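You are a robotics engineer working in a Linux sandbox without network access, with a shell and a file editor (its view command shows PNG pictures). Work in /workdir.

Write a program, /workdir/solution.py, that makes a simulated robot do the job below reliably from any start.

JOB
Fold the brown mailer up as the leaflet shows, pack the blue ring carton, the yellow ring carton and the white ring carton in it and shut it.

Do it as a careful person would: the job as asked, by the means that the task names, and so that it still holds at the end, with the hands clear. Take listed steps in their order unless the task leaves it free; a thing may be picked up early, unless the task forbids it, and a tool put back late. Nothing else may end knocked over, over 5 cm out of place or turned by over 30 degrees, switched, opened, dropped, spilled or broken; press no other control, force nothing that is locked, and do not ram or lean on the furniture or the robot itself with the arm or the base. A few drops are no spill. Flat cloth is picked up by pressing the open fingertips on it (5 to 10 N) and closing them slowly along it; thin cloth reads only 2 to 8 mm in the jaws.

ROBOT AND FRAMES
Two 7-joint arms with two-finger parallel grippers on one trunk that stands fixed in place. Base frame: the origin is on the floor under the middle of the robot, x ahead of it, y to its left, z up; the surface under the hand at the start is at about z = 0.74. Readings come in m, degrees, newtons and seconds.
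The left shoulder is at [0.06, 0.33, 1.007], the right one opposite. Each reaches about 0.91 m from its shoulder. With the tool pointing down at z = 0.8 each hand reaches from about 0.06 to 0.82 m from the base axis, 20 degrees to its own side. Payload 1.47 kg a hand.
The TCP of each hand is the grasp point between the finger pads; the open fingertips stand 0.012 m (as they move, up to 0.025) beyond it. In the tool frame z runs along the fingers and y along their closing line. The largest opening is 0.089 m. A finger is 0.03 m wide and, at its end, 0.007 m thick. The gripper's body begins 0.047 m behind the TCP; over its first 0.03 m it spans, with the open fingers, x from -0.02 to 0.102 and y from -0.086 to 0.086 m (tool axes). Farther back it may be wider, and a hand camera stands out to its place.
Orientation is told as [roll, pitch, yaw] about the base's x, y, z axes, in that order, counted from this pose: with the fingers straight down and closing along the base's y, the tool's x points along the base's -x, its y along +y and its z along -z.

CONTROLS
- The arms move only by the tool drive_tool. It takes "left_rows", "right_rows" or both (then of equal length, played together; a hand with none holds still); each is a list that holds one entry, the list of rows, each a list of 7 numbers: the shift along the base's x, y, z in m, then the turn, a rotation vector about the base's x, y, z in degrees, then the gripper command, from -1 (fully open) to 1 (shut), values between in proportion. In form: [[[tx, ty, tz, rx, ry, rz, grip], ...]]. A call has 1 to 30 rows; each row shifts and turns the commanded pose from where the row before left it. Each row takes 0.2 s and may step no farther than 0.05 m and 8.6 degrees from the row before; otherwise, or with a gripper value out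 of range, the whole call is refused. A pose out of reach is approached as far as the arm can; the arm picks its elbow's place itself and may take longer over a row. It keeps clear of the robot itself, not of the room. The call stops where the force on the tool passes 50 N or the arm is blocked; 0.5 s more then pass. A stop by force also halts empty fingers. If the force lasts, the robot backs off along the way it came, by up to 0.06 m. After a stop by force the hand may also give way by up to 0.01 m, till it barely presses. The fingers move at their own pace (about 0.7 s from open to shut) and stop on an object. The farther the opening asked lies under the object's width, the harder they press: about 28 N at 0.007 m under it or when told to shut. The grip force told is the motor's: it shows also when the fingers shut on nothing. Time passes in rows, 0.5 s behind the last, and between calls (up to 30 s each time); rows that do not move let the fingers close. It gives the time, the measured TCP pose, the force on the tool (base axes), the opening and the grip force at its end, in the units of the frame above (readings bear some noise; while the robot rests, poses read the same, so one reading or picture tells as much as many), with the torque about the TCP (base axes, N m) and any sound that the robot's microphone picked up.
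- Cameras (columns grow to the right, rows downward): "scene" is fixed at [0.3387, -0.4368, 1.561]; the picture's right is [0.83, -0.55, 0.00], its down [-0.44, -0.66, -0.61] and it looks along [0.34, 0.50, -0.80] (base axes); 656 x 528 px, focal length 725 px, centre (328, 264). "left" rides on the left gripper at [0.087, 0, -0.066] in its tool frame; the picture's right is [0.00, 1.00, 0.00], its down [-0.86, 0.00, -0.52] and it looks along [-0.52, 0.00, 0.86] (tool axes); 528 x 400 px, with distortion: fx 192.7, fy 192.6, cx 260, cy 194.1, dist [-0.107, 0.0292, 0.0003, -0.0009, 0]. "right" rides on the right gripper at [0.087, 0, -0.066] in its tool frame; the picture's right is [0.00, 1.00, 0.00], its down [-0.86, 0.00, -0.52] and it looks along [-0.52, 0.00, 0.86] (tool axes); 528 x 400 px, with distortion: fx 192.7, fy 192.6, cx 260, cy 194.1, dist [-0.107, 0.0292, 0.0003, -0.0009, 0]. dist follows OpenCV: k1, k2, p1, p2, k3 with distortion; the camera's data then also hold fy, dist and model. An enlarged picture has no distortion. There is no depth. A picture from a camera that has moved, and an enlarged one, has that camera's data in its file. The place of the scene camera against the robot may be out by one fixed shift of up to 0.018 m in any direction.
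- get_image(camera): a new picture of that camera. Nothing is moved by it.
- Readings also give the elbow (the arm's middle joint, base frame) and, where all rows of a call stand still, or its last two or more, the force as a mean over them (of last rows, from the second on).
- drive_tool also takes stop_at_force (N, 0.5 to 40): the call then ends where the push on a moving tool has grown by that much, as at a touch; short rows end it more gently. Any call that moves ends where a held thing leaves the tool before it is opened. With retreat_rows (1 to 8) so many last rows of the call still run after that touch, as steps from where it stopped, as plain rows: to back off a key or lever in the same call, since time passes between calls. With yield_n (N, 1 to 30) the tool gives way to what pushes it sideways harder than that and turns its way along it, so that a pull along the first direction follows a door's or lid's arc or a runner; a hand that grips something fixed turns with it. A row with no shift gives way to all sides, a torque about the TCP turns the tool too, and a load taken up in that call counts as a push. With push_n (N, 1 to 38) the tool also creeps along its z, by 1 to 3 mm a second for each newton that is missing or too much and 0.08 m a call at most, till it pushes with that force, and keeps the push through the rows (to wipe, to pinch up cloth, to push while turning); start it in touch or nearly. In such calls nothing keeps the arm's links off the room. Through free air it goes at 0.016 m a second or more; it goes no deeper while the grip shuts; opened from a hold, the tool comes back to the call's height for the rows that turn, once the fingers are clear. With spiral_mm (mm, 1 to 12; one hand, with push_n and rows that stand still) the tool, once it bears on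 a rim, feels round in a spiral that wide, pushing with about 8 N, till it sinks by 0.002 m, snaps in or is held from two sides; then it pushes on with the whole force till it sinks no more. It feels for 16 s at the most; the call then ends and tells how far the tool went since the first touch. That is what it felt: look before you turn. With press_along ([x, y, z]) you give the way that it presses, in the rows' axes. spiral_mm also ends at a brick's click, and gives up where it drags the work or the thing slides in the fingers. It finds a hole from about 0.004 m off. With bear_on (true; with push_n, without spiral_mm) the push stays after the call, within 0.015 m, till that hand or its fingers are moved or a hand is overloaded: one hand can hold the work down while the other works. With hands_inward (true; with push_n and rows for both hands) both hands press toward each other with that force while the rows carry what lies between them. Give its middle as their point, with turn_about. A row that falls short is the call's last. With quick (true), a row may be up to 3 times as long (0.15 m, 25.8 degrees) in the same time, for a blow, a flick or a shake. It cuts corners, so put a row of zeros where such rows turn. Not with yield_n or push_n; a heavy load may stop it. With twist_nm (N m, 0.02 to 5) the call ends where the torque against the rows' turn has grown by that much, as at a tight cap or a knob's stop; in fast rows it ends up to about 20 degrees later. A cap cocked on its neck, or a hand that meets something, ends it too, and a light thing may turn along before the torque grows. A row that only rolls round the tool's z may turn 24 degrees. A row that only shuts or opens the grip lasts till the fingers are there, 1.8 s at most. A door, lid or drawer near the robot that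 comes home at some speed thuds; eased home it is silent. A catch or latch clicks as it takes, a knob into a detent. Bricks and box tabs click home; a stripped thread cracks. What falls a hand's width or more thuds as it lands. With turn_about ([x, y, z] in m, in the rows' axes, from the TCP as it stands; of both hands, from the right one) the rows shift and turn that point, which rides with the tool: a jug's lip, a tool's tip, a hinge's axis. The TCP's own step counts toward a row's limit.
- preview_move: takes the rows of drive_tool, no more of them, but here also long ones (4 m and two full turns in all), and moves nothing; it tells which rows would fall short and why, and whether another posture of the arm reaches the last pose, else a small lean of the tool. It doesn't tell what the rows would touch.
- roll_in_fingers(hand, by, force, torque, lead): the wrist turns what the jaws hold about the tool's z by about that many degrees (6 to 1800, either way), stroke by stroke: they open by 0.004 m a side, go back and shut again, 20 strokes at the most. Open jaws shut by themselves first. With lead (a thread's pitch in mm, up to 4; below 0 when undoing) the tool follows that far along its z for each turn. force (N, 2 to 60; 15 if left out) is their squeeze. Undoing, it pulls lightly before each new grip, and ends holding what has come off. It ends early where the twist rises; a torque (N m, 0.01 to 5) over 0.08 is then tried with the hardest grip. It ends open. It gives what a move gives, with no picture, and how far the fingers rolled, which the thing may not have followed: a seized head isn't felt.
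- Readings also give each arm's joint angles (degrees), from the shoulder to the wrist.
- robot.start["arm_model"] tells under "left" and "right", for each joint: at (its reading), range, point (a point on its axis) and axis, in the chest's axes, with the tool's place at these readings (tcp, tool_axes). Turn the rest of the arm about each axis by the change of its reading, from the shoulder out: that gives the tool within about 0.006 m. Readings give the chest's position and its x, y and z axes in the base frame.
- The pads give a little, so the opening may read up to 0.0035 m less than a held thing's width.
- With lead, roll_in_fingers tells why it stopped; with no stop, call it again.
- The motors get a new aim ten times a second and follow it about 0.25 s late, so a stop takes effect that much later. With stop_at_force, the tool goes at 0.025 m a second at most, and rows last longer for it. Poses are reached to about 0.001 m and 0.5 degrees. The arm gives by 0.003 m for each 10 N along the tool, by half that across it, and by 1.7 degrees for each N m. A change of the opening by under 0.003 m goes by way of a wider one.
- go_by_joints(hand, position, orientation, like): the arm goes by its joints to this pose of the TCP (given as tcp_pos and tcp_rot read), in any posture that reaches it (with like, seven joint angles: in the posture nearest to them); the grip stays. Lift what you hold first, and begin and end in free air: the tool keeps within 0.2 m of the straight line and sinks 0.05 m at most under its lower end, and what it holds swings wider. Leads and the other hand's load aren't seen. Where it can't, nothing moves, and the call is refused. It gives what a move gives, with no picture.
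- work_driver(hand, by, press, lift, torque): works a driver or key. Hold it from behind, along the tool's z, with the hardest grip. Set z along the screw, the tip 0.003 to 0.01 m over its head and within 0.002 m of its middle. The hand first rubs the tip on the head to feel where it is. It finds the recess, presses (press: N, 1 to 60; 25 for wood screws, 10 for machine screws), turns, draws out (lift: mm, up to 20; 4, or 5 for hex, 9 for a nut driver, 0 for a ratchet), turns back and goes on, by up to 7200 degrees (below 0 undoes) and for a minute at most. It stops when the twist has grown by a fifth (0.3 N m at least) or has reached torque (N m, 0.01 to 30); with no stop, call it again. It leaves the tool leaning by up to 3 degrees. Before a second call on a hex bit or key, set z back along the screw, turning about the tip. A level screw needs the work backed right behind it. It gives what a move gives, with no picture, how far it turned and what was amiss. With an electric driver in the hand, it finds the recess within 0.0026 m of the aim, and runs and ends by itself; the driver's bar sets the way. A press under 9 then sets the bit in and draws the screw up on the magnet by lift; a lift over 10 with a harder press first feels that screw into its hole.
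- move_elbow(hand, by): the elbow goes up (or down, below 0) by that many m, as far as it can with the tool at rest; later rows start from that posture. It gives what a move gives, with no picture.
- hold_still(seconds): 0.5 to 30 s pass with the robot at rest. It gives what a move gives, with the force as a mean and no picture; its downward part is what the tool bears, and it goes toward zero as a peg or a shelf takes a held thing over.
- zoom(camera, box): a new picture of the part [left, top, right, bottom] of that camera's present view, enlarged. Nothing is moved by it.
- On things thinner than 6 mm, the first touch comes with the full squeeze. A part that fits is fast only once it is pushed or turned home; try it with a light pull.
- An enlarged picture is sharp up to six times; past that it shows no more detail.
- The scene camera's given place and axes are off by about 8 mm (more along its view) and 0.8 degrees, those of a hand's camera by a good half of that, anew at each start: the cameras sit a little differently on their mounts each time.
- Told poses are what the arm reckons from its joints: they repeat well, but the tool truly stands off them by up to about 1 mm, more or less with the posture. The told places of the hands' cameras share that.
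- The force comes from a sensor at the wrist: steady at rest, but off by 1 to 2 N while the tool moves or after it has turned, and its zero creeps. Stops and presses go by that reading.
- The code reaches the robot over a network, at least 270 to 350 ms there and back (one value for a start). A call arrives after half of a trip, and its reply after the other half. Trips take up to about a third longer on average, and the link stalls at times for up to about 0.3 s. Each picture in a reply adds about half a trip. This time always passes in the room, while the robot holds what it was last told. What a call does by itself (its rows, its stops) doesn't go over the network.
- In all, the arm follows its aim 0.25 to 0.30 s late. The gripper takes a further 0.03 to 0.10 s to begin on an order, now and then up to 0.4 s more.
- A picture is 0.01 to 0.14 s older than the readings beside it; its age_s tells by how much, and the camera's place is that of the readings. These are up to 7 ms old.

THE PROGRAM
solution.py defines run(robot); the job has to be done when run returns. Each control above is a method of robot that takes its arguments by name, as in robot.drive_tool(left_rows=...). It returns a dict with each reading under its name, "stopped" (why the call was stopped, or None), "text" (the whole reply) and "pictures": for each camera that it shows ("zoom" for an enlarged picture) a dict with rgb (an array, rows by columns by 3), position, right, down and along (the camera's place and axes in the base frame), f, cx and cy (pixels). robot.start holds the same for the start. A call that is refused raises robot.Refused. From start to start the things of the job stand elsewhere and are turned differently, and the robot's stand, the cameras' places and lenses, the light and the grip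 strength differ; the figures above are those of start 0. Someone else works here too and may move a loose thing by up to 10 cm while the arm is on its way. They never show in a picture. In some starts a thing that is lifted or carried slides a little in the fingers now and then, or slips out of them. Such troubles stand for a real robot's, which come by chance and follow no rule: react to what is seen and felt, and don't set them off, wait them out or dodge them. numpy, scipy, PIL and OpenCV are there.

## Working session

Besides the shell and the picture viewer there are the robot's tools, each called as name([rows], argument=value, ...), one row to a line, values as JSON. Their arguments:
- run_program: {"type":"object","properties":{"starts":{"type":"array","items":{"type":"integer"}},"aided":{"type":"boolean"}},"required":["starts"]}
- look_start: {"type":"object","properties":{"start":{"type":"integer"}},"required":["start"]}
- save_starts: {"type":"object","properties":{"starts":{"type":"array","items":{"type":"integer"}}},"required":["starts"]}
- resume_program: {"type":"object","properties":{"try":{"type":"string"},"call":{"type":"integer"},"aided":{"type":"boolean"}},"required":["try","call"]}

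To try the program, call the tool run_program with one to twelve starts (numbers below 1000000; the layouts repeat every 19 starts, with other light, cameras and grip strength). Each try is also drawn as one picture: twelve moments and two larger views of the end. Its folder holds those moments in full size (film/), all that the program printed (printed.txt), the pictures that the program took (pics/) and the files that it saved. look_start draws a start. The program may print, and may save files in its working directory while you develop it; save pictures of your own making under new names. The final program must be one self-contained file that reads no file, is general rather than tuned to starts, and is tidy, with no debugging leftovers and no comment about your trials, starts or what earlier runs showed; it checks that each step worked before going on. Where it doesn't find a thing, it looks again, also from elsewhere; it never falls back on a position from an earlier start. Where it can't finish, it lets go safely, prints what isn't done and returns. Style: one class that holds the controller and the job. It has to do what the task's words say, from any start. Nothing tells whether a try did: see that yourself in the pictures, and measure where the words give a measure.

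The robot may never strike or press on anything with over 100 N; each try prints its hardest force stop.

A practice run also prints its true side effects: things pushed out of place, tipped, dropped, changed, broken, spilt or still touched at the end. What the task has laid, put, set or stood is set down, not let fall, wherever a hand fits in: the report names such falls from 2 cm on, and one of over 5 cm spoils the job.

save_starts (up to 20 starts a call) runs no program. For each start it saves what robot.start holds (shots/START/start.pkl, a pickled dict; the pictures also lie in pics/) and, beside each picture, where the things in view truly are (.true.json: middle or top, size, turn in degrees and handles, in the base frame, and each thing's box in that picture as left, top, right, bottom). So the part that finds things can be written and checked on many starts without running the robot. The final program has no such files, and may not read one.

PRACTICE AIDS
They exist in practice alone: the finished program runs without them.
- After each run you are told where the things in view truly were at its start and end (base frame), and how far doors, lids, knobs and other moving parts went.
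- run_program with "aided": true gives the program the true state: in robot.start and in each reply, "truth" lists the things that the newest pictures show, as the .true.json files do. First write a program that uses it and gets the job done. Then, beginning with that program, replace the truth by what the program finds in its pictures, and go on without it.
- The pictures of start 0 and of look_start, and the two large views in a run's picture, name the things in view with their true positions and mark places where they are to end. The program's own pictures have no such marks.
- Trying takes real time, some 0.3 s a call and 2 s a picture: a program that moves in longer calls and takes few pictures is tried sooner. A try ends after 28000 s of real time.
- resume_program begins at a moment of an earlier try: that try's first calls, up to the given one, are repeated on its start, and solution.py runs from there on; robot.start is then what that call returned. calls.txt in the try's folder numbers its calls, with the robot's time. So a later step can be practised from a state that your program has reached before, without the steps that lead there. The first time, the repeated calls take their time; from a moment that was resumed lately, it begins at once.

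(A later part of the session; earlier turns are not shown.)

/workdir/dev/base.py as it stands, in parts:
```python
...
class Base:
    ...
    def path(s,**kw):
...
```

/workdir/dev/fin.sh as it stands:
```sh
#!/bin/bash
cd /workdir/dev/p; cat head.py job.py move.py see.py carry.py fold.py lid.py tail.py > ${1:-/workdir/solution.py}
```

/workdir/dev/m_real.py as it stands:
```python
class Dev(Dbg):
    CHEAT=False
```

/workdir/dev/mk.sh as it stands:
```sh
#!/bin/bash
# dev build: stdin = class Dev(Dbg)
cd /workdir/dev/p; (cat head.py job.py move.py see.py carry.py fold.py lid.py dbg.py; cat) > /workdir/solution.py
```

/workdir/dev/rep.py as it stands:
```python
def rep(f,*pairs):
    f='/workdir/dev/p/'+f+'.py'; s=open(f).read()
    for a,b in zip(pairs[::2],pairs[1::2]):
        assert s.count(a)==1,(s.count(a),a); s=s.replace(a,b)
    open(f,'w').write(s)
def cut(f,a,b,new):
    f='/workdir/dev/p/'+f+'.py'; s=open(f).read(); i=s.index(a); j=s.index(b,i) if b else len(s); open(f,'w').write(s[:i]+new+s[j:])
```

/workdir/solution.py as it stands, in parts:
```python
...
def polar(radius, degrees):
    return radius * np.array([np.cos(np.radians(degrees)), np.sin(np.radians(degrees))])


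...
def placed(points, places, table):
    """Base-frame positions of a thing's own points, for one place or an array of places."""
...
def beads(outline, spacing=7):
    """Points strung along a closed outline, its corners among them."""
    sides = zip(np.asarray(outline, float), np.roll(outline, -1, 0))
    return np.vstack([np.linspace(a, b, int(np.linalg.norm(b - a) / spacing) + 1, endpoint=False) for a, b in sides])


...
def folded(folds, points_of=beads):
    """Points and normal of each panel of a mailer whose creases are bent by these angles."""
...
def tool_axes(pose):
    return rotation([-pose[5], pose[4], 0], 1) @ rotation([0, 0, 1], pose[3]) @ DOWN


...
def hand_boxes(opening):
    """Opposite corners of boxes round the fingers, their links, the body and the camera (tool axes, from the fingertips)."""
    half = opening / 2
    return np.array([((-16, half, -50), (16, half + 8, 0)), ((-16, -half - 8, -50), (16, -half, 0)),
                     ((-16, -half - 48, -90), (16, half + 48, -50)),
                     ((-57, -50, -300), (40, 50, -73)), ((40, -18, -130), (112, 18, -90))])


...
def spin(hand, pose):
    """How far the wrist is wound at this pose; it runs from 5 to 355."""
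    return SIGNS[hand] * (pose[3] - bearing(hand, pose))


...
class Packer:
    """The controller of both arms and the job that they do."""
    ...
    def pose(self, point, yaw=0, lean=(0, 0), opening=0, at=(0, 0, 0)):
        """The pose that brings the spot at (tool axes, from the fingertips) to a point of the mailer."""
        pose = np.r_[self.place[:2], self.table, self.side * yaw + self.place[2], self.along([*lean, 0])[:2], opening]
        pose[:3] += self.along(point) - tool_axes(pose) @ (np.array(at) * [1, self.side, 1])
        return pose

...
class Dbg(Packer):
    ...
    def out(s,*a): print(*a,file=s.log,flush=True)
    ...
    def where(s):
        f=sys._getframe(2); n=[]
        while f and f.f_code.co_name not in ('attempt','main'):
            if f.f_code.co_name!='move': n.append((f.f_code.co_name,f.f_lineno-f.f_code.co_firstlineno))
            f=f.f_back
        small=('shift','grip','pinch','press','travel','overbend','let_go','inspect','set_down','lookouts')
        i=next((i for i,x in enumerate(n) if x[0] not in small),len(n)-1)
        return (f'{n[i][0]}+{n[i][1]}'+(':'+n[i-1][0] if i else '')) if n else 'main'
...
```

View /workdir/view/f215d.png

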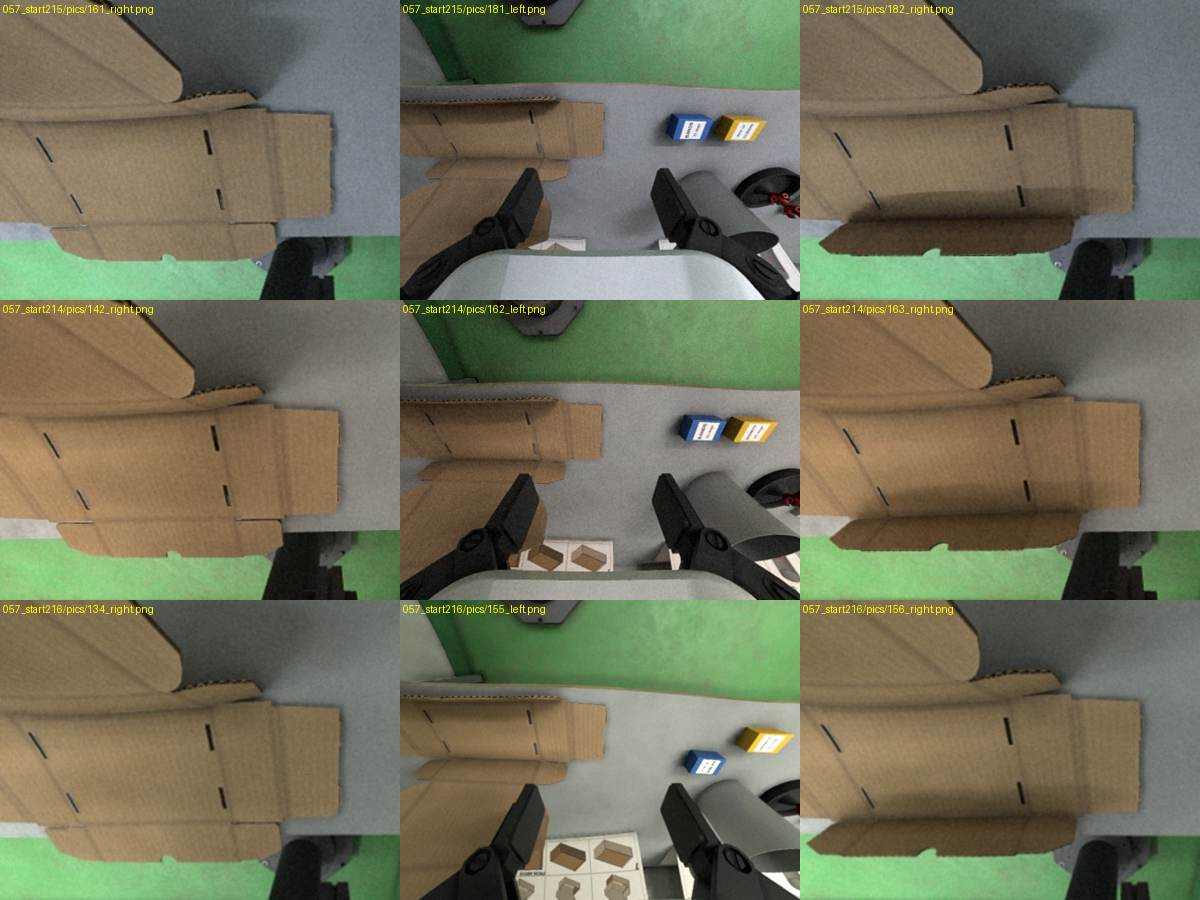

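```bash
cd /workdir/dev; ./fin.sh; cp ../solution.py /tmp/sol_now.py; cat > clr.py <<'E'
import sys; sys.path.insert(0,'/tmp')
from sol_now import *
P=Packer.__new__(Packer); P.place=np.array([500.,0,0]); P.table=740.; P.side=1
def mk(ax,lx,ay,ly=(0,-27)):
    def f(angle,radius=36):
        x,y=polar(radius,angle)+polar(1.5,angle-90)
        return P.pose((92.6+x,59-y+6.5*np.cos(np.radians(angle)),27),-270,(np.interp(angle,ax,lx),np.interp(angle,ay,ly)),at=(-15,0,-2))
    return f
def dist(pose,pts):
    L=(pts-pose[:3])@tool_axes(pose); out=[]
    for lo,hi in [hand_boxes(0)[2]]:
        d=np.maximum(lo-L,L-hi); out.append(np.where((d<0).all(1),d.max(1),np.linalg.norm(np.maximum(d,0),axis=1)).min())
    d=np.c_[np.hypot(L[:,0],L[:,1])-52,L[:,2]+102]; out.append(np.where((d<0).all(1),d.max(1),np.linalg.norm(np.maximum(d,0),axis=1)).min())
    return out
A=np.linspace(0,174,12)
print(' '*12,' '.join(f'{a:7.0f}' for a in A))
for name,f in dict(old=mk((30,120),(28,5),(50,140)),a=mk((70,140),(28,5),(40,120)),b=mk((85,145),(28,5),(40,110)),c=mk((95,150),(28,5),(45,110))).items():
    for B in (77,88,98):
        pts=placed(folded({('back',0):B,('lid',0):-12,('wing',1):9},lambda o:beads(o,2))[('wing',1)][0],P.place,740)
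        print(f'{name:4s} B={B:3d}  ',' '.join('%3.0f/%-3.0f'%tuple(dist(f(a),pts)) for a in A))
    print('  lowest finger corner',[round(min((f(a)[:3]+tool_axes(f(a))@np.array([x,y,0]))[2] for x in(-15,15) for y in(-7,7))-740) for a in A],'spin',[round(spin('right',f(a))) for a in A[::3]])
E
python clr.py
```

```text
                   0      16      32      47      63      79      95     111     127     142     158     174
old  B= 77    34/18   33/21   30/23   19/19   10/23   10/32   18/42   23/54   26/63   28/67   24/62   15/54 
old  B= 88    36/13   35/13   31/11   20/3     7/3    -2/9     3/19    7/31   12/41   15/46    8/39   -1/30 
old  B= 98    35/15   34/12   31/7    20/-4    7/-10  -8/-9  -10/-2   -3/10    1/21    0/24   -5/16  -10/7  
  lowest finger corner [11, 11, 11, 13, 15, 16, 18, 19, 20, 20, 20, 20] spin [290, 293, 296, 298]
a    B= 77    34/18   33/21   30/23   24/27   19/35   17/42   23/50   28/60   29/66   28/67   24/62   15/54 
a    B= 88    36/13   35/13   31/12   26/13   18/18    7/22    8/29   13/38   14/45   15/46    8/39   -1/30 
a    B= 98    35/15   34/12   31/8    26/4    18/4     5/4    -5/8    -1/17    3/24    0/24   -5/16  -10/7  
  lowest finger corner [11, 11, 11, 11, 10, 11, 13, 15, 17, 20, 20, 20] spin [290, 293, 296, 298]
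b    B= 77    34/18   33/21   30/23   24/27   20/37   20/46   26/55   31/64   28/64   27/66   24/62   15/54 
b    B= 88    36/13   35/13   31/12   26/13   18/19   11/27   11/34   16/43   13/43   15/45    8/39   -1/30 
b    B= 98    35/15   34/12   31/8    26/4    18/5     9/10   -3/14    2/22    1/22    0/24   -5/16  -10/7  
  lowest finger corner [11, 11, 11, 11, 10, 10, 11, 13, 16, 19, 20, 20] spin [290, 293, 296, 298]
c    B= 77    34/18   33/21   30/23   25/25   19/35   19/45   25/54   31/63   28/63   25/64   24/62   15/54 
c    B= 88    36/13   35/13   31/12   26/11   18/17   11/26   10/35   16/42   13/42   13/43    8/39   -1/30 
c    B= 98    35/15   34/12   31/8    26/3    18/3     9/8     0/16    2/22   -1/21    1/23   -5/16  -10/7  
  lowest finger corner [11, 11, 11, 11, 10, 10, 9, 12, 15, 18, 20, 20] spin [290, 293, 296, 298]
```

```bash
cd /workdir/dev; python - <<'E'
from rep import rep
rep('fold','(np.interp(angle, (30, 120), (28, 5)), np.interp(angle, (50, 140), (0, -27)))','(np.interp(angle, (85, 145), (28, 5)), np.interp(angle, (40, 110), (0, -27)))',
 '"""Behind the back (end 1) or front (end -1) ear, which is bent by this angle."""','"""Behind the back (end 1) or front (end -1) ear, which is bent by this angle, leaning clear of the lid\'s wing."""')
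E
grep -n "def on_ear" -A5 p/fold.py; cat two.sh; ./mk.sh < m_real.py; timeout 550 ./two.sh 0 3 6 9 12 15 17 2>&1 | cut -c1-200 | tail -40
```

```text
139:    def on_ear(self, end, angle, radius=36):
140-        """Behind the back (end 1) or front (end -1) ear, which is bent by this angle, leaning clear of the lid's wing."""
141-        x, y = polar(radius, angle) + polar(1.5, angle - 90)
142-        lean = (np.interp(angle, (85, 145), (28, 5)), np.interp(angle, (40, 110), (0, -27))) if end > 0 else (5, 0)
143-        return self.pose((92.6 + x, end * (59 - y + 6.5 * np.cos(np.radians(angle))), 27), -270, lean, at=(-15, 0, -2))
144-
#!/bin/bash
# stand-in on pairs of starts
cd /workdir/dev; export OMP_NUM_THREADS=1 OPENBLAS_NUM_THREADS=1
for n in "$@"; do rm -f /tmp/o$n/log.txt /tmp/o$n/states.txt; done
echo "$@" | tr ' ' '\n' | xargs -P2 -I{} sh -c 'python off.py {} >/tmp/a{} 2>&1'
for n in "$@"; do echo "--- $n"; tail -1 /tmp/a$n | cut -c1-150; grep -E 'REACH|TROUBLE|EXC|NEAR|keep_handy\+8' /tmp/o$n/log.txt | cut -c1-190 | head -${H:-8}; done
--- 0
The mailer is packed and shut.
25 park+9 t67 L(-509 162 50)f(0 0 0)w59.8 y(428 513 793 125 0)  !NEAR-flask/leftbox=-15 flask/leftbox=0
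26 park+10:set_down t71 L(-509 162 11)f(0 0 0)w59.8 y(428 513 754 125 0)  !NEAR-flask/leftbody=-17 flask/leftbody=0 <in row 12 (left hand): the force on the tool changed by as much as was as
27 park+10:set_down t72 L(-509 162 11)f(0 0 0)w66.7  !NEAR-flask/leftbody=-17 flask/leftbody=0
263 keep_handy+8 t610 L(-55 -57 24)f(-1 0 1)w2.9 M(-1 0 2)0/0 b(472 52 757 183 0) y(474 -44 757 3 0) w(435 1 757 1 0) 
--- 3
Not done: clear the blue carton out of the way; clear the yellow carton out of the way; clear the white carton out of the way; look at the blank again
TROUBLE the fingers don't hold the carton by its sides
TROUBLE the fingers don't hold the carton by its sides
TROUBLE the fingers don't hold the carton by its sides
TROUBLE the fingers don't hold the carton by its sides
TROUBLE the fingers don't hold the carton by its sides
TROUBLE the fingers don't hold the carton by its sides
--- 6
Not done: clear the blue carton out of the way; clear the yellow carton out of the way; clear the white carton out of the way; look at the blank again
10 approach+4:travel t26 L(317 101 102)f(0 0 1)  !NEAR-flask/leftmknuck=-15 flask/leftmknuck=0 NEAR-flask/leftmlink=-12 flask/leftmlink=0 NEAR-flask/leftmrib=-21
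11 pick+3:travel t28 L(317 101 102)f(0 0 0)w63.9  !NEAR-flask/leftmknuck=-15 flask/leftmknuck=0 NEAR-flask/leftmrib=-21 NEAR-flask/leftmlink=-12 flask/leftmlink=0 NEAR-flask/leftmouter=-19 f
12 pick+4 t29 L(316 100 91)f(0 0 2)w64.0  !NEAR-flask/leftbody=-21 flask/leftbody=0 NEAR-flask/leftmlink=-13 flask/leftmlink=0 NEAR-flask/leftmouter=-12 flask/leftmouter=7 <in row 4 (left ha
TROUBLE something is in the way of the hand
13 <lambda>+0:let_go t30 L(316 100 91)f(0 0 1)w63.9 R(-134 -20 176)f(0 0 0)  !NEAR-flask/leftbody=-22 flask/leftbody=0 NEAR-flask/leftmlink=-14 flask/leftmlink=0 NEAR-flask/leftmouter=-12 fl
14 <lambda>+0:let_go t31 L(316 100 91)f(0 0 1)w63.9 R(-134 -20 176)f(0 0 0)w29.8  !NEAR-flask/leftbody=-22 flask/leftbody=0 NEAR-flask/leftmlink=-14 flask/leftmlink=0 NEAR-flask/leftmouter=-
15 <lambda>+0:let_go t33 L(316 100 91)f(0 0 1)w63.9 R(-134 -20 176)f(0 0 0)w30.0  !NEAR-flask/leftbody=-22 flask/leftbody=0 NEAR-flask/leftmlink=-14 flask/leftmlink=0 NEAR-flask/leftmouter=-
16 take_stock+2:inspect t35 L(160 149 154)f(0 0 0)w63.9 R(-181 -90 155)f(0 0 0)w30.0  !NEAR-flask/leftbody=-22 flask/leftbody=0 NEAR-flask/leftmlink=-14 flask/leftmlink=0 NEAR-flask/leftmout
--- 9
The mailer is packed and shut.
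--- 12
The mailer is packed and shut.
261 keep_handy+8 t609 L(-55 -57 24)f(-1 0 1)w2.9 M(-1 0 2)0/0 b(521 52 757 182 0) y(524 -44 757 2 0) w(486 1 757 1 0) 
--- 15
The mailer is packed and shut.
--- 17
The mailer is packed and shut.
```

```bash
cd /workdir/dev; (head -n -4 old/final_a.py; cat p/dbg.py m_real.py) > ../solution.py; H=2 timeout 300 ./two.sh 3 6 | cut -c1-120; cat off.py | head -30 | cut -c1-220; sed -n 1,22p /tmp/o3/log.txt | cut -c1-150; ./fin.sh; diff old/final_a.py ../solution.py
```

```text
--- 3
Not done: clear the blue carton out of the way; clear the yellow carton out of the way; clear the white carton out of th
TROUBLE the fingers don't hold the carton by its sides
TROUBLE the fingers don't hold the carton by its sides
--- 6
Not done: clear the blue carton out of the way; clear the yellow carton out of the way; clear the white carton out of th
10 approach+4:travel t26 L(317 101 102)f(0 0 1)  !NEAR-flask/leftmknuck=-15 flask/leftmknuck=0 NEAR-flask/leftmlink=-12 
11 pick+3:travel t28 L(317 101 102)f(0 0 0)w63.9  !NEAR-flask/leftmknuck=-15 flask/leftmknuck=0 NEAR-flask/leftmrib=-21 
"""run solution.py in the stand-in: off.py start"""
import sys,os; sys.path.insert(0,'/workdir/dev')
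from sim import *
src=open('/workdir/solution.py').read()
for n in sys.argv[1:]:
    os.makedirs('/tmp/o'+n,exist_ok=True); os.chdir('/tmp/o'+n); r=Sim(int(n))
    G={}; exec(compile(src,'/workdir/solution.py','exec'),G); s=G['run'](r)
    if r.frames: r.film(4)
== find the mailer and the cartons 0
  edge 432.0
3 survey+15 t9 L(-134 -20 175)f(0 0 0) R(148 83 175)f(0 0 0) M(0 0 1)0/0 b(50 34 19 -18 90) y(537 354 754 7 0) w(590 -293 754 109 0) 
6 survey+15 t17 L(-134 -20 175)f(0 0 0) R(148 83 175)f(0 0 0) b(50 34 19 -23 90) 
  edge 432.0
== clear the blue carton out of the way 6
7 approach+4:travel t22 L(208 -470 155)f(0 0 0) M(0 0 1)-0/0 
8 approach+4:travel t25 L(208 -470 102)f(0 0 0) 
9 pick+3:travel t26 L(208 -470 102)f(0 0 0)w63.9 
10 pick+4 t31 L(208 -470 12)f(0 0 0)w63.9 
11 pick+8:grip t32 L(208 -470 12)f(0 0 0)w30.0 
12 pick+11:grip t33 L(208 -470 12)f(0 0 0)w63.8 
TROUBLE the fingers don't hold the carton by its sides
13 <lambda>+0:let_go t34 L(208 -470 13)f(0 0 0)w63.9 R(148 83 176)f(0 0 0) 
14 <lambda>+0:let_go t35 L(208 -470 13)f(0 0 0)w63.9 R(148 83 176)f(0 0 0)w29.8 
15 <lambda>+0:let_go t37 L(208 -470 85)f(0 0 0)w63.9 R(148 83 176)f(0 0 0)w30.0 
16 take_stock+2:inspect t41 L(-178 -97 155)f(0 0 0)w63.9 R(238 55 155)f(0 0 0)w30.0 
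17 approach+4:travel t46 L(208 -470 155)f(0 0 0) 
18 approach+4:travel t49 L(208 -470 102)f(0 0 0) 
19 pick+3:travel t50 L(208 -470 102)f(0 0 0)w63.9 
20 pick+4 t54 L(208 -470 12)f(0 0 0)w63.9 
21 pick+8:grip t56 L(208 -470 12)f(0 0 0)w30.0 
1011c1011
<         """Behind the back (end 1) or front (end -1) ear, which is bent by this angle."""
---
>         """Behind the back (end 1) or front (end -1) ear, which is bent by this angle, leaning clear of the lid's wing."""
1013c1013
<         lean = (np.interp(angle, (30, 120), (28, 5)), np.interp(angle, (50, 140), (0, -27))) if end > 0 else (5, 0)
---
>         lean = (np.interp(angle, (85, 145), (28, 5)), np.interp(angle, (40, 110), (0, -27))) if end > 0 else (5, 0)
```

run_program(starts=[310,304,305,306,307,308,309,311,312,313])

```text
start 310: the program ran to its end; ended at 643 s after 304 calls; force stops 0; side effects: mailer left back ear is still touched; picture: runs/060_start310/film.png
truly, at the start (base frame, m): brown mailer middle [0.59, 0.048, 0.741], turned 55.0 degrees; blue ring carton middle [0.7, 0.361, 0.754], turned -113.0 degrees; brown mailer inside top [0.586, 0.05, 0.743], turned 55.0 degrees; yellow ring carton middle [0.53, 0.318, 0.754], turned 27.0 degrees; white ring carton middle [0.583, -0.233, 0.754], turned -174.0 degrees; brown mailer left inner wall middle [0.485, -0.104, 0.741], turned to 0.0 degrees (shut 90.0, open 0.0); brown mailer left wall top middle [0.502, -0.079, 0.741], turned to 0.0 degrees (shut 90.0, open 0.0); brown mailer left outer wall middle [0.52, -0.054, 0.741], turned to -0.0 degrees (shut 90.0, open 0.0); brown mailer left back ear middle [0.454, -0.002, 0.741], turned to 0.0 degrees (shut 90.0, open 0.0); brown mailer right lid wing middle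 [0.509, 0.23, 0.741], turned to 0.0 degrees (shut 90.0, open 0.0); brown mailer left front ear middle [0.592, -0.097, 0.741], turned to -0.0 degrees (shut 90.0, open 0.0); brown mailer left lid wing middle [0.391, 0.058, 0.741], turned to 0.0 degrees (shut 90.0, open 0.0); steel flask middle [0.665, 0.505, 0.807], turned -90.0 degrees; brown mailer tuck flap middle [0.385, 0.189, 0.741], turned to -0.0 degrees (shut 90.0, open 0.0); brown mailer right back ear middle [0.588, 0.192, 0.741], turned to 0.0 degrees (shut 90.0, open 0.0); brown mailer lid middle [0.451, 0.143, 0.741], turned to -0.0 degrees (shut 90.0, open 0.0)
truly, at the end (base frame, m): brown mailer middle [0.526, 0.079, 0.742], turned -91.0 degrees; blue ring carton middle [0.499, 0.422, 0.754], turned 180.0 degrees; brown mailer inside top [0.53, 0.079, 0.743], turned -91.0 degrees; yellow ring carton middle [0.498, 0.518, 0.754], turned 0.0 degrees; white ring carton middle [0.5, -0.317, 0.754], turned 180.0 degrees; brown mailer left back ear middle [0.567, 0.174, 0.773], turned to 83.0 degrees (shut 90.0, open 0.0); brown mailer left front ear middle [0.486, 0.174, 0.774], turned to 84.9 degrees (shut 90.0, open 0.0); brown mailer left outer wall middle [0.528, 0.199, 0.755], turned to 30.0 degrees (shut 90.0, open 0.0); brown mailer left wall top middle [0.528, 0.225, 0.771], turned to 1.2 degrees (shut 90.0, open 0.0); brown mailer left inner wall middle [0.528, 0.251, 0.787], turned to 1.3 degrees (shut 90.0, open 0.0); brown mailer front wall middle [0.461, 0.08, 0.768], turned to 72.7 degrees (shut 90.0, open 0.0); brown mailer back wall middle [0.59, 0.078, 0.768], turned to 76.5 degrees (shut 90.0, open 0.0); brown mailer right front ear middle [0.484, -0.016, 0.774], turned to 83.4 degrees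 (shut 90.0, open 0.0); brown mailer lid middle [0.62, 0.078, 0.846], turned to -11.6 degrees (shut 90.0, open 0.0); brown mailer right back ear middle [0.564, -0.019, 0.773], turned to 80.0 degrees (shut 90.0, open 0.0); brown mailer left lid wing middle [0.622, 0.182, 0.847], turned to 0.0 degrees (shut 90.0, open 0.0)
truly, parts that move: brown mailer left inner wall turns from 90 (shut) to 0 (open) degrees: 0 at the start, 0 to 6.2 on the way, 1.3 at the end; brown mailer left wall top turns from 90 (shut) to 0 (open) degrees: 0 at the start, 0 to 7 on the way, 1.2 at the end; brown mailer left outer wall turns from 90 (shut) to 0 (open) degrees: -0 at the start, -0 to 84.4 on the way, 30 at the end; brown mailer left back ear turns from 90 (shut) to 0 (open) degrees: 0 at the start, -5.6 to 156.4 on the way, 83 at the end; brown mailer right lid wing turns from 90 (shut) to 0 (open) degrees: 0 at the start, 0 to 14.7 on the way, 8.6 at the end; brown mailer left front ear turns from 90 (shut) to 0 (open) degrees: -0 at the start, -4.5 to 165.2 on the way, 84.9 at the end; brown mailer left lid wing turns from 90 (shut) to 0 (open) degrees: 0 at the start, 0 to 0.1 on the way, 0 at the end; brown mailer tuck flap turns from 90 (shut) to 0 (open) degrees: -0 at the start, -0 to -0 on the way, 0 at the end
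A try to clear the blue carton out of the way failed: something is in the way of the hand
A try to raise and roll the left side wall failed: left hand out of reach, approached as far as the arm can
While letting go: left hand out of reach, approached as far as the arm can
A try to raise and roll the left side wall failed: left hand out of reach, approached as far as the arm can
While letting go: left hand out of reach, approached as far as the arm can
A try to raise and roll the left side wall failed: left hand out of reach, approached as far as the arm can
A try to raise and roll the left side wall failed: right hand out of reach, approached as far as the arm can
A try to raise and roll the left side wall failed: right hand out of reach, approached as far as the arm can
While letting go: left hand out of reach, approached as far as the arm can
A try to raise and roll the left side wall failed: left hand out of reach, approached as far as the arm can
While letting go: left hand out of reach, approached as far as the arm can
Not done: raise and roll the left side wall; click the left wall's tabs home; raise and roll the right side wall; click the right wall's tabs home; pack the blue carton; pack the yellow carton; pack the white carton; fold the right wing; bend the tuck flap; fold the left wing; tuck the flap in; press the lid shut

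start 304: the program ran to its end; ended at 997 s after 446 calls; force stops 0; side effects: none; picture: runs/060_start304/film.png
truly, at the start (base frame, m): brown mailer middle [0.505, -0.01, 0.741], turned -65.0 degrees; blue ring carton middle [0.482, 0.283, 0.754], turned 174.0 degrees; brown mailer inside top [0.509, -0.008, 0.743], turned -65.0 degrees; yellow ring carton middle [0.588, 0.339, 0.754], turned 168.0 degrees; white ring carton middle [0.727, -0.226, 0.754], turned -135.0 degrees; brown mailer right front ear middle [0.479, -0.152, 0.741], turned to -0.0 degrees (shut 90.0, open 0.0); brown mailer front wall middle [0.429, -0.045, 0.741], turned to 0.0 degrees (shut 90.0, open 0.0); brown mailer right outer wall middle [0.558, -0.122, 0.741], turned to -0.0 degrees (shut 90.0, open 0.0); brown mailer right wall top middle [0.571, -0.15, 0.741], turned to 0.0 degrees (shut 90.0, open 0.0); brown mailer right inner wall middle [0.583, -0.177, 0.741], turned to 0.0 degrees (shut 90.0, open 0.0); brown mailer left inner wall middle [0.427, 0.158, 0.741], turned to 0.0 degrees (shut 90.0, open 0.0); brown mailer right back ear middle [0.631, -0.081, 0.741], turned to 0.0 degrees (shut 90.0, open 0.0); brown mailer left wall top middle [0.44, 0.13, 0.741], turned to 0.0 degrees (shut 90.0, open 0.0); brown mailer left front ear middle [0.38, 0.062, 0.741], turned to -0.0 degrees (shut 90.0, open 0.0); brown mailer left outer wall middle [0.453, 0.102, 0.741], turned to -0.0 degrees (shut 90.0, open 0.0); brown mailer back wall middle [0.583, 0.026, 0.741], turned to -0.0 degrees (shut 90.0, open 0.0)
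truly, at the end (base frame, m): brown mailer right wall top middle [0.452, -0.091, 0.797], turned to 88.8 degrees (shut 90.0, open 0.0); brown mailer left wall top middle [0.461, 0.094, 0.797], turned to 89.0 degrees (shut 90.0, open 0.0); brown mailer right outer wall middle [0.452, -0.095, 0.769], turned to 89.5 degrees (shut 90.0, open 0.0); brown mailer right lid wing middle [0.452, -0.083, 0.774], turned to 88.9 degrees (shut 90.0, open 0.0); brown mailer right inner wall middle [0.452, -0.087, 0.77], turned to 90.4 degrees (shut 90.0, open 0.0); brown mailer left outer wall middle [0.462, 0.097, 0.769], turned to 89.5 degrees (shut 90.0, open 0.0); brown mailer left lid wing middle [0.461, 0.086, 0.774], turned to 89.0 degrees (shut 90.0, open 0.0); brown mailer left inner wall middle [0.461, 0.09, 0.77], turned to 90.2 degrees (shut 90.0, open 0.0); brown mailer lid middle [0.457, 0.001, 0.794], turned to 91.0 degrees (shut 90.0, open 0.0); brown mailer front wall middle [0.399, 0.004, 0.769], turned to 89.0 degrees (shut 90.0, open 0.0); brown mailer tuck flap middle [0.402, 0.004, 0.768], turned to 88.6 degrees (shut 90.0, open 0.0); brown mailer back wall middle [0.513, -0.002, 0.769], turned to 91.4 degrees (shut 90.0, open 0.0); steel flask middle [0.615, 0.505, 0.807], turned -90.0 degrees
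truly, parts that move: brown mailer right front ear turns from 90 (shut) to 0 (open) degrees: -0 at the start, -3.6 to 166 on the way, 89.5 at the end; brown mailer front wall turns from 90 (shut) to 0 (open) degrees: 0 at the start, -3 to 136.8 on the way, 89 at the end; brown mailer right outer wall turns from 90 (shut) to 0 (open) degrees: -0 at the start, -0 to 90.4 on the way, 89.5 at the end; brown mailer right wall top turns from 90 (shut) to 0 (open) degrees: 0 at the start, 0 to 94.4 on the way, 88.8 at the end; brown mailer right inner wall turns from 90 (shut) to 0 (open) degrees: 0 at the start, 0 to 107.4 on the way, 90.4 at the end; brown mailer left inner wall turns from 90 (shut) to 0 (open) degrees: 0 at the start, 0 to 109.1 on the way, 90.2 at the end; brown mailer right back ear turns from 90 (shut) to 0 (open) degrees: 0 at the start, -22.6 to 153.6 on the way, 89.5 at the end; brown mailer left wall top turns from 90 (shut) to 0 (open) degrees: 0 at the start, 0 to 92.3 on the way, 89 at the end
A try to pack the yellow carton failed: stopped in row 8 (left hand): the held thing left the tool; the commanded pose is now the measured one
The mailer is packed and shut.

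start 305: the program ran to its end; ended at 940 s after 432 calls; force stops 0; side effects: none; picture: runs/060_start305/film.png
truly, at the start (base frame, m): brown mailer middle [0.365, 0.043, 0.741], turned -102.0 degrees; blue ring carton middle [0.539, 0.316, 0.754], turned 100.0 degrees; brown mailer inside top [0.369, 0.042, 0.743], turned -102.0 degrees; yellow ring carton middle [0.363, 0.286, 0.754], turned -63.0 degrees; white ring carton middle [0.405, -0.338, 0.754], turned -94.0 degrees; brown mailer right lid wing middle [0.51, -0.094, 0.741], turned to 0.0 degrees (shut 90.0, open 0.0); steel flask middle [0.465, 0.455, 0.807], turned -90.0 degrees; brown mailer right back ear middle [0.424, -0.089, 0.741], turned to 0.0 degrees (shut 90.0, open 0.0); brown mailer lid middle [0.53, 0.009, 0.741], turned to -0.0 degrees (shut 90.0, open 0.0); brown mailer back wall middle [0.449, 0.026, 0.741], turned to -0.0 degrees (shut 90.0, open 0.0); brown mailer tuck flap middle [0.608, -0.007, 0.741], turned to -0.0 degrees (shut 90.0, open 0.0); brown mailer right outer wall middle [0.34, -0.078, 0.741], turned to -0.0 degrees (shut 90.0, open 0.0); brown mailer right wall top middle [0.334, -0.109, 0.741], turned to 0.0 degrees (shut 90.0, open 0.0); brown mailer right inner wall middle [0.328, -0.138, 0.741], turned to 0.0 degrees (shut 90.0, open 0.0); brown mailer left lid wing middle [0.553, 0.111, 0.741], turned to 0.0 degrees (shut 90.0, open 0.0); leaflet middle [0.798, -0.059, 0.873], turned -87.0 degrees
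truly, at the end (base frame, m): brown mailer right wall top middle [0.464, -0.1, 0.797], turned to 89.0 degrees (shut 90.0, open 0.0); brown mailer left wall top middle [0.477, 0.085, 0.797], turned to 89.2 degrees (shut 90.0, open 0.0); brown mailer right outer wall middle [0.463, -0.103, 0.769], turned to 89.5 degrees (shut 90.0, open 0.0); brown mailer right lid wing middle [0.464, -0.092, 0.774], turned to 88.9 degrees (shut 90.0, open 0.0); brown mailer right inner wall middle [0.464, -0.096, 0.77], turned to 90.2 degrees (shut 90.0, open 0.0); brown mailer left outer wall middle [0.478, 0.088, 0.769], turned to 89.5 degrees (shut 90.0, open 0.0); brown mailer left lid wing middle [0.476, 0.077, 0.774], turned to 88.9 degrees (shut 90.0, open 0.0); brown mailer left inner wall middle [0.477, 0.081, 0.77], turned to 90.1 degrees (shut 90.0, open 0.0); brown mailer lid middle [0.471, -0.007, 0.794], turned to 91.0 degrees (shut 90.0, open 0.0); brown mailer front wall middle [0.413, -0.003, 0.769], turned to 89.0 degrees (shut 90.0, open 0.0); brown mailer tuck flap middle [0.416, -0.003, 0.768], turned to 88.6 degrees (shut 90.0, open 0.0); brown mailer back wall middle [0.527, -0.012, 0.769], turned to 91.4 degrees (shut 90.0, open 0.0); steel flask middle [0.465, 0.455, 0.807], turned -90.0 degrees; leaflet middle [0.798, -0.059, 0.873], turned -87.0 degrees
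truly, parts that move: brown mailer right lid wing turns from 90 (shut) to 0 (open) degrees: 0 at the start, 0 to 167.7 on the way, 88.9 at the end; brown mailer right back ear turns from 90 (shut) to 0 (open) degrees: 0 at the start, -32.6 to 158.6 on the way, 89.5 at the end; brown mailer lid turns from 90 (shut) to 0 (open) degrees: -0 at the start, -40.3 to 91 on the way, 91 at the end; brown mailer back wall turns from 90 (shut) to 0 (open) degrees: -0 at the start, -0.2 to 148.6 on the way, 91.4 at the end; brown mailer tuck flap turns from 90 (shut) to 0 (open) degrees: -0 at the start, -0.1 to 111.6 on the way, 88.6 at the end; brown mailer right outer wall turns from 90 (shut) to 0 (open) degrees: -0 at the start, -0 to 90.4 on the way, 89.5 at the end; brown mailer right wall top turns from 90 (shut) to 0 (open) degrees: 0 at the start, 0 to 96.1 on the way, 89 at the end; brown mailer right inner wall turns from 90 (shut) to 0 (open) degrees: 0 at the start, 0 to 108.3 on the way, 90.2 at the end
The mailer is packed and shut.

start 306: the program ran to its end; ended at 903 s after 400 calls; force stops 0; side effects: none; picture: runs/060_start306/film.png
truly, at the start (base frame, m): brown mailer middle [0.593, -0.113, 0.741], turned -127.0 degrees; blue ring carton middle [0.501, 0.346, 0.754], turned 47.0 degrees; brown mailer inside top [0.597, -0.115, 0.743], turned -127.0 degrees; yellow ring carton middle [0.633, 0.158, 0.754], turned 147.0 degrees; white ring carton middle [0.475, -0.361, 0.754], turned -4.0 degrees; brown mailer right front ear middle [0.456, -0.157, 0.741], turned to -0.0 degrees (shut 90.0, open 0.0); brown mailer right wall top middle [0.501, -0.237, 0.741], turned to 0.0 degrees (shut 90.0, open 0.0); brown mailer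 right inner wall middle [0.483, -0.261, 0.741], turned to 0.0 degrees (shut 90.0, open 0.0); brown mailer right outer wall middle [0.52, -0.212, 0.741], turned to -0.0 degrees (shut 90.0, open 0.0); brown mailer left front ear middle [0.596, 0.032, 0.741], turned to -0.0 degrees (shut 90.0, open 0.0); brown mailer front wall middle [0.525, -0.062, 0.741], turned to 0.0 degrees (shut 90.0, open 0.0); brown mailer right back ear middle [0.59, -0.257, 0.741], turned to 0.0 degrees (shut 90.0, open 0.0); steel flask middle [0.615, 0.455, 0.807], turned -90.0 degrees; brown mailer back wall middle [0.662, -0.164, 0.741], turned to -0.0 degrees (shut 90.0, open 0.0); brown mailer left outer wall middle [0.667, -0.014, 0.741], turned to -0.0 degrees (shut 90.0, open 0.0); brown mailer left wall top middle [0.685, 0.011, 0.741], turned to 0.0 degrees (shut 90.0, open 0.0)
truly, at the end (base frame, m): brown mailer right wall top middle [0.482, -0.092, 0.797], turned to 88.1 degrees (shut 90.0, open 0.0); brown mailer left wall top middle [0.49, 0.094, 0.797], turned to 88.8 degrees (shut 90.0, open 0.0); brown mailer right outer wall middle [0.482, -0.095, 0.769], turned to 89.5 degrees (shut 90.0, open 0.0); brown mailer right lid wing middle [0.483, -0.084, 0.774], turned to 88.9 degrees (shut 90.0, open 0.0); brown mailer right inner wall middle [0.483, -0.088, 0.77], turned to 91.2 degrees (shut 90.0, open 0.0); brown mailer left outer wall middle [0.49, 0.097, 0.769], turned to 89.5 degrees (shut 90.0, open 0.0); brown mailer left lid wing middle [0.489, 0.085, 0.774], turned to 91.3 degrees (shut 90.0, open 0.0); brown mailer left inner wall middle [0.49, 0.09, 0.77], turned to 90.4 degrees (shut 90.0, open 0.0); brown mailer lid middle [0.486, 0.001, 0.794], turned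 to 91.0 degrees (shut 90.0, open 0.0); brown mailer front wall middle [0.428, 0.003, 0.769], turned to 88.8 degrees (shut 90.0, open 0.0); brown mailer tuck flap middle [0.431, 0.003, 0.768], turned to 88.6 degrees (shut 90.0, open 0.0); brown mailer back wall middle [0.543, -0.001, 0.769], turned to 91.4 degrees (shut 90.0, open 0.0); steel flask middle [0.615, 0.455, 0.807], turned -90.0 degrees
truly, parts that move: brown mailer right front ear turns from 90 (shut) to 0 (open) degrees: -0 at the start, -7.1 to 164.1 on the way, 89.5 at the end; brown mailer right wall top turns from 90 (shut) to 0 (open) degrees: 0 at the start, 0 to 91.8 on the way, 88.1 at the end; brown mailer right inner wall turns from 90 (shut) to 0 (open) degrees: 0 at the start, 0 to 107.3 on the way, 91.2 at the end; brown mailer right outer wall turns from 90 (shut) to 0 (open) degrees: -0 at the start, -0 to 90.4 on the way, 89.5 at the end; brown mailer left front ear turns from 90 (shut) to 0 (open) degrees: -0 at the start, -7.1 to 164.2 on the way, 89.5 at the end; brown mailer front wall turns from 90 (shut) to 0 (open) degrees: 0 at the start, -3.3 to 138.7 on the way, 88.8 at the end; brown mailer right back ear turns from 90 (shut) to 0 (open) degrees: 0 at the start, -26.9 to 156.4 on the way, 89.5 at the end; brown mailer back wall turns from 90 (shut) to 0 (open) degrees: -0 at the start, -0.4 to 146.7 on the way, 91.4 at the end
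The mailer is packed and shut.

start 307: the program ran to its end; ended at 1002 s after 470 calls; force stops 0; side effects: none; picture: runs/060_start307/film.png
truly, at the start (base frame, m): brown mailer middle [0.552, 0.073, 0.741], turned -110.0 degrees; blue ring carton middle [0.597, 0.442, 0.754], turned -86.0 degrees; brown mailer inside top [0.555, 0.072, 0.743], turned -110.0 degrees; yellow ring carton middle [0.537, 0.354, 0.754], turned -85.0 degrees; white ring carton middle [0.59, -0.293, 0.754], turned 19.0 degrees; brown mailer right inner wall middle [0.488, -0.1, 0.741], turned to 0.0 degrees (shut 90.0, open 0.0); brown mailer right wall top middle [0.498, -0.072, 0.741], turned to 0.0 degrees (shut 90.0, open 0.0); brown mailer right outer wall middle [0.509, -0.043, 0.741], turned to -0.0 degrees (shut 90.0, open 0.0); brown mailer left inner wall middle [0.615, 0.246, 0.741], turned to 0.0 degrees (shut 90.0, open 0.0); brown mailer left front ear middle [0.514, 0.213, 0.741], turned to -0.0 degrees (shut 90.0, open 0.0); brown mailer right front ear middle [0.432, -0.008, 0.741], turned to -0.0 degrees (shut 90.0, open 0.0); brown mailer left wall top middle [0.605, 0.218, 0.741], turned to 0.0 degrees (shut 90.0, open 0.0); brown mailer left outer wall middle [0.594, 0.189, 0.741], turned to -0.0 degrees (shut 90.0, open 0.0); brown mailer right back ear middle [0.589, -0.066, 0.741], turned to 0.0 degrees (shut 90.0, open 0.0); steel flask middle [0.665, 0.555, 0.807], turned -90.0 degrees; brown mailer front wall middle [0.472, 0.103, 0.741], turned to 0.0 degrees (shut 90.0, open 0.0)
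truly, at the end (base frame, m): brown mailer right wall top middle [0.508, -0.095, 0.797], turned to 88.4 degrees (shut 90.0, open 0.0); brown mailer left wall top middle [0.515, 0.09, 0.797], turned to 89.3 degrees (shut 90.0, open 0.0); brown mailer right outer wall middle [0.508, -0.099, 0.769], turned to 89.5 degrees (shut 90.0, open 0.0); brown mailer right lid wing middle [0.508, -0.087, 0.774], turned to 89.4 degrees (shut 90.0, open 0.0); brown mailer right inner wall middle [0.508, -0.092, 0.77], turned to 90.8 degrees (shut 90.0, open 0.0); brown mailer left outer wall middle [0.515, 0.093, 0.769], turned to 89.5 degrees (shut 90.0, open 0.0); brown mailer left lid wing middle [0.514, 0.082, 0.774], turned to 88.9 degrees (shut 90.0, open 0.0); brown mailer left inner wall middle [0.514, 0.086, 0.77], turned to 89.9 degrees (shut 90.0, open 0.0); brown mailer lid middle [0.512, -0.003, 0.794], turned to 91.0 degrees (shut 90.0, open 0.0); brown mailer front wall middle [0.453, -0.001, 0.769], turned to 89.0 degrees (shut 90.0, open 0.0); brown mailer tuck flap middle [0.456, -0.001, 0.768], turned to 88.6 degrees (shut 90.0, open 0.0); brown mailer back wall middle [0.568, -0.005, 0.769], turned to 91.4 degrees (shut 90.0, open 0.0); steel flask middle [0.665, 0.555, 0.807], turned -90.0 degrees
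truly, parts that move: brown mailer right inner wall turns from 90 (shut) to 0 (open) degrees: 0 at the start, 0 to 106.9 on the way, 90.8 at the end; brown mailer right wall top turns from 90 (shut) to 0 (open) degrees: 0 at the start, 0 to 91.8 on the way, 88.4 at the end; brown mailer right outer wall turns from 90 (shut) to 0 (open) degrees: -0 at the start, -0 to 90.5 on the way, 89.5 at the end; brown mailer left inner wall turns from 90 (shut) to 0 (open) degrees: 0 at the start, 0 to 108.5 on the way, 89.9 at the end; brown mailer left front ear turns from 90 (shut) to 0 (open) degrees: -0 at the start, -7 to 160.8 on the way, 89.5 at the end; brown mailer right front ear turns from 90 (shut) to 0 (open) degrees: -0 at the start, -7 to 164.8 on the way, 89.5 at the end; brown mailer left wall top turns from 90 (shut) to 0 (open) degrees: 0 at the start, 0 to 92.4 on the way, 89.3 at the end; brown mailer left outer wall turns from 90 (shut) to 0 (open) degrees: -0 at the start, -0 to 90.4 on the way, 89.5 at the end
A try to pack the yellow carton failed: something is in the way of the hand
The mailer is packed and shut.

start 308: the program ran to its end; ended at 900 s after 410 calls; force stops 0; side effects: none; picture: runs/060_start308/film.png
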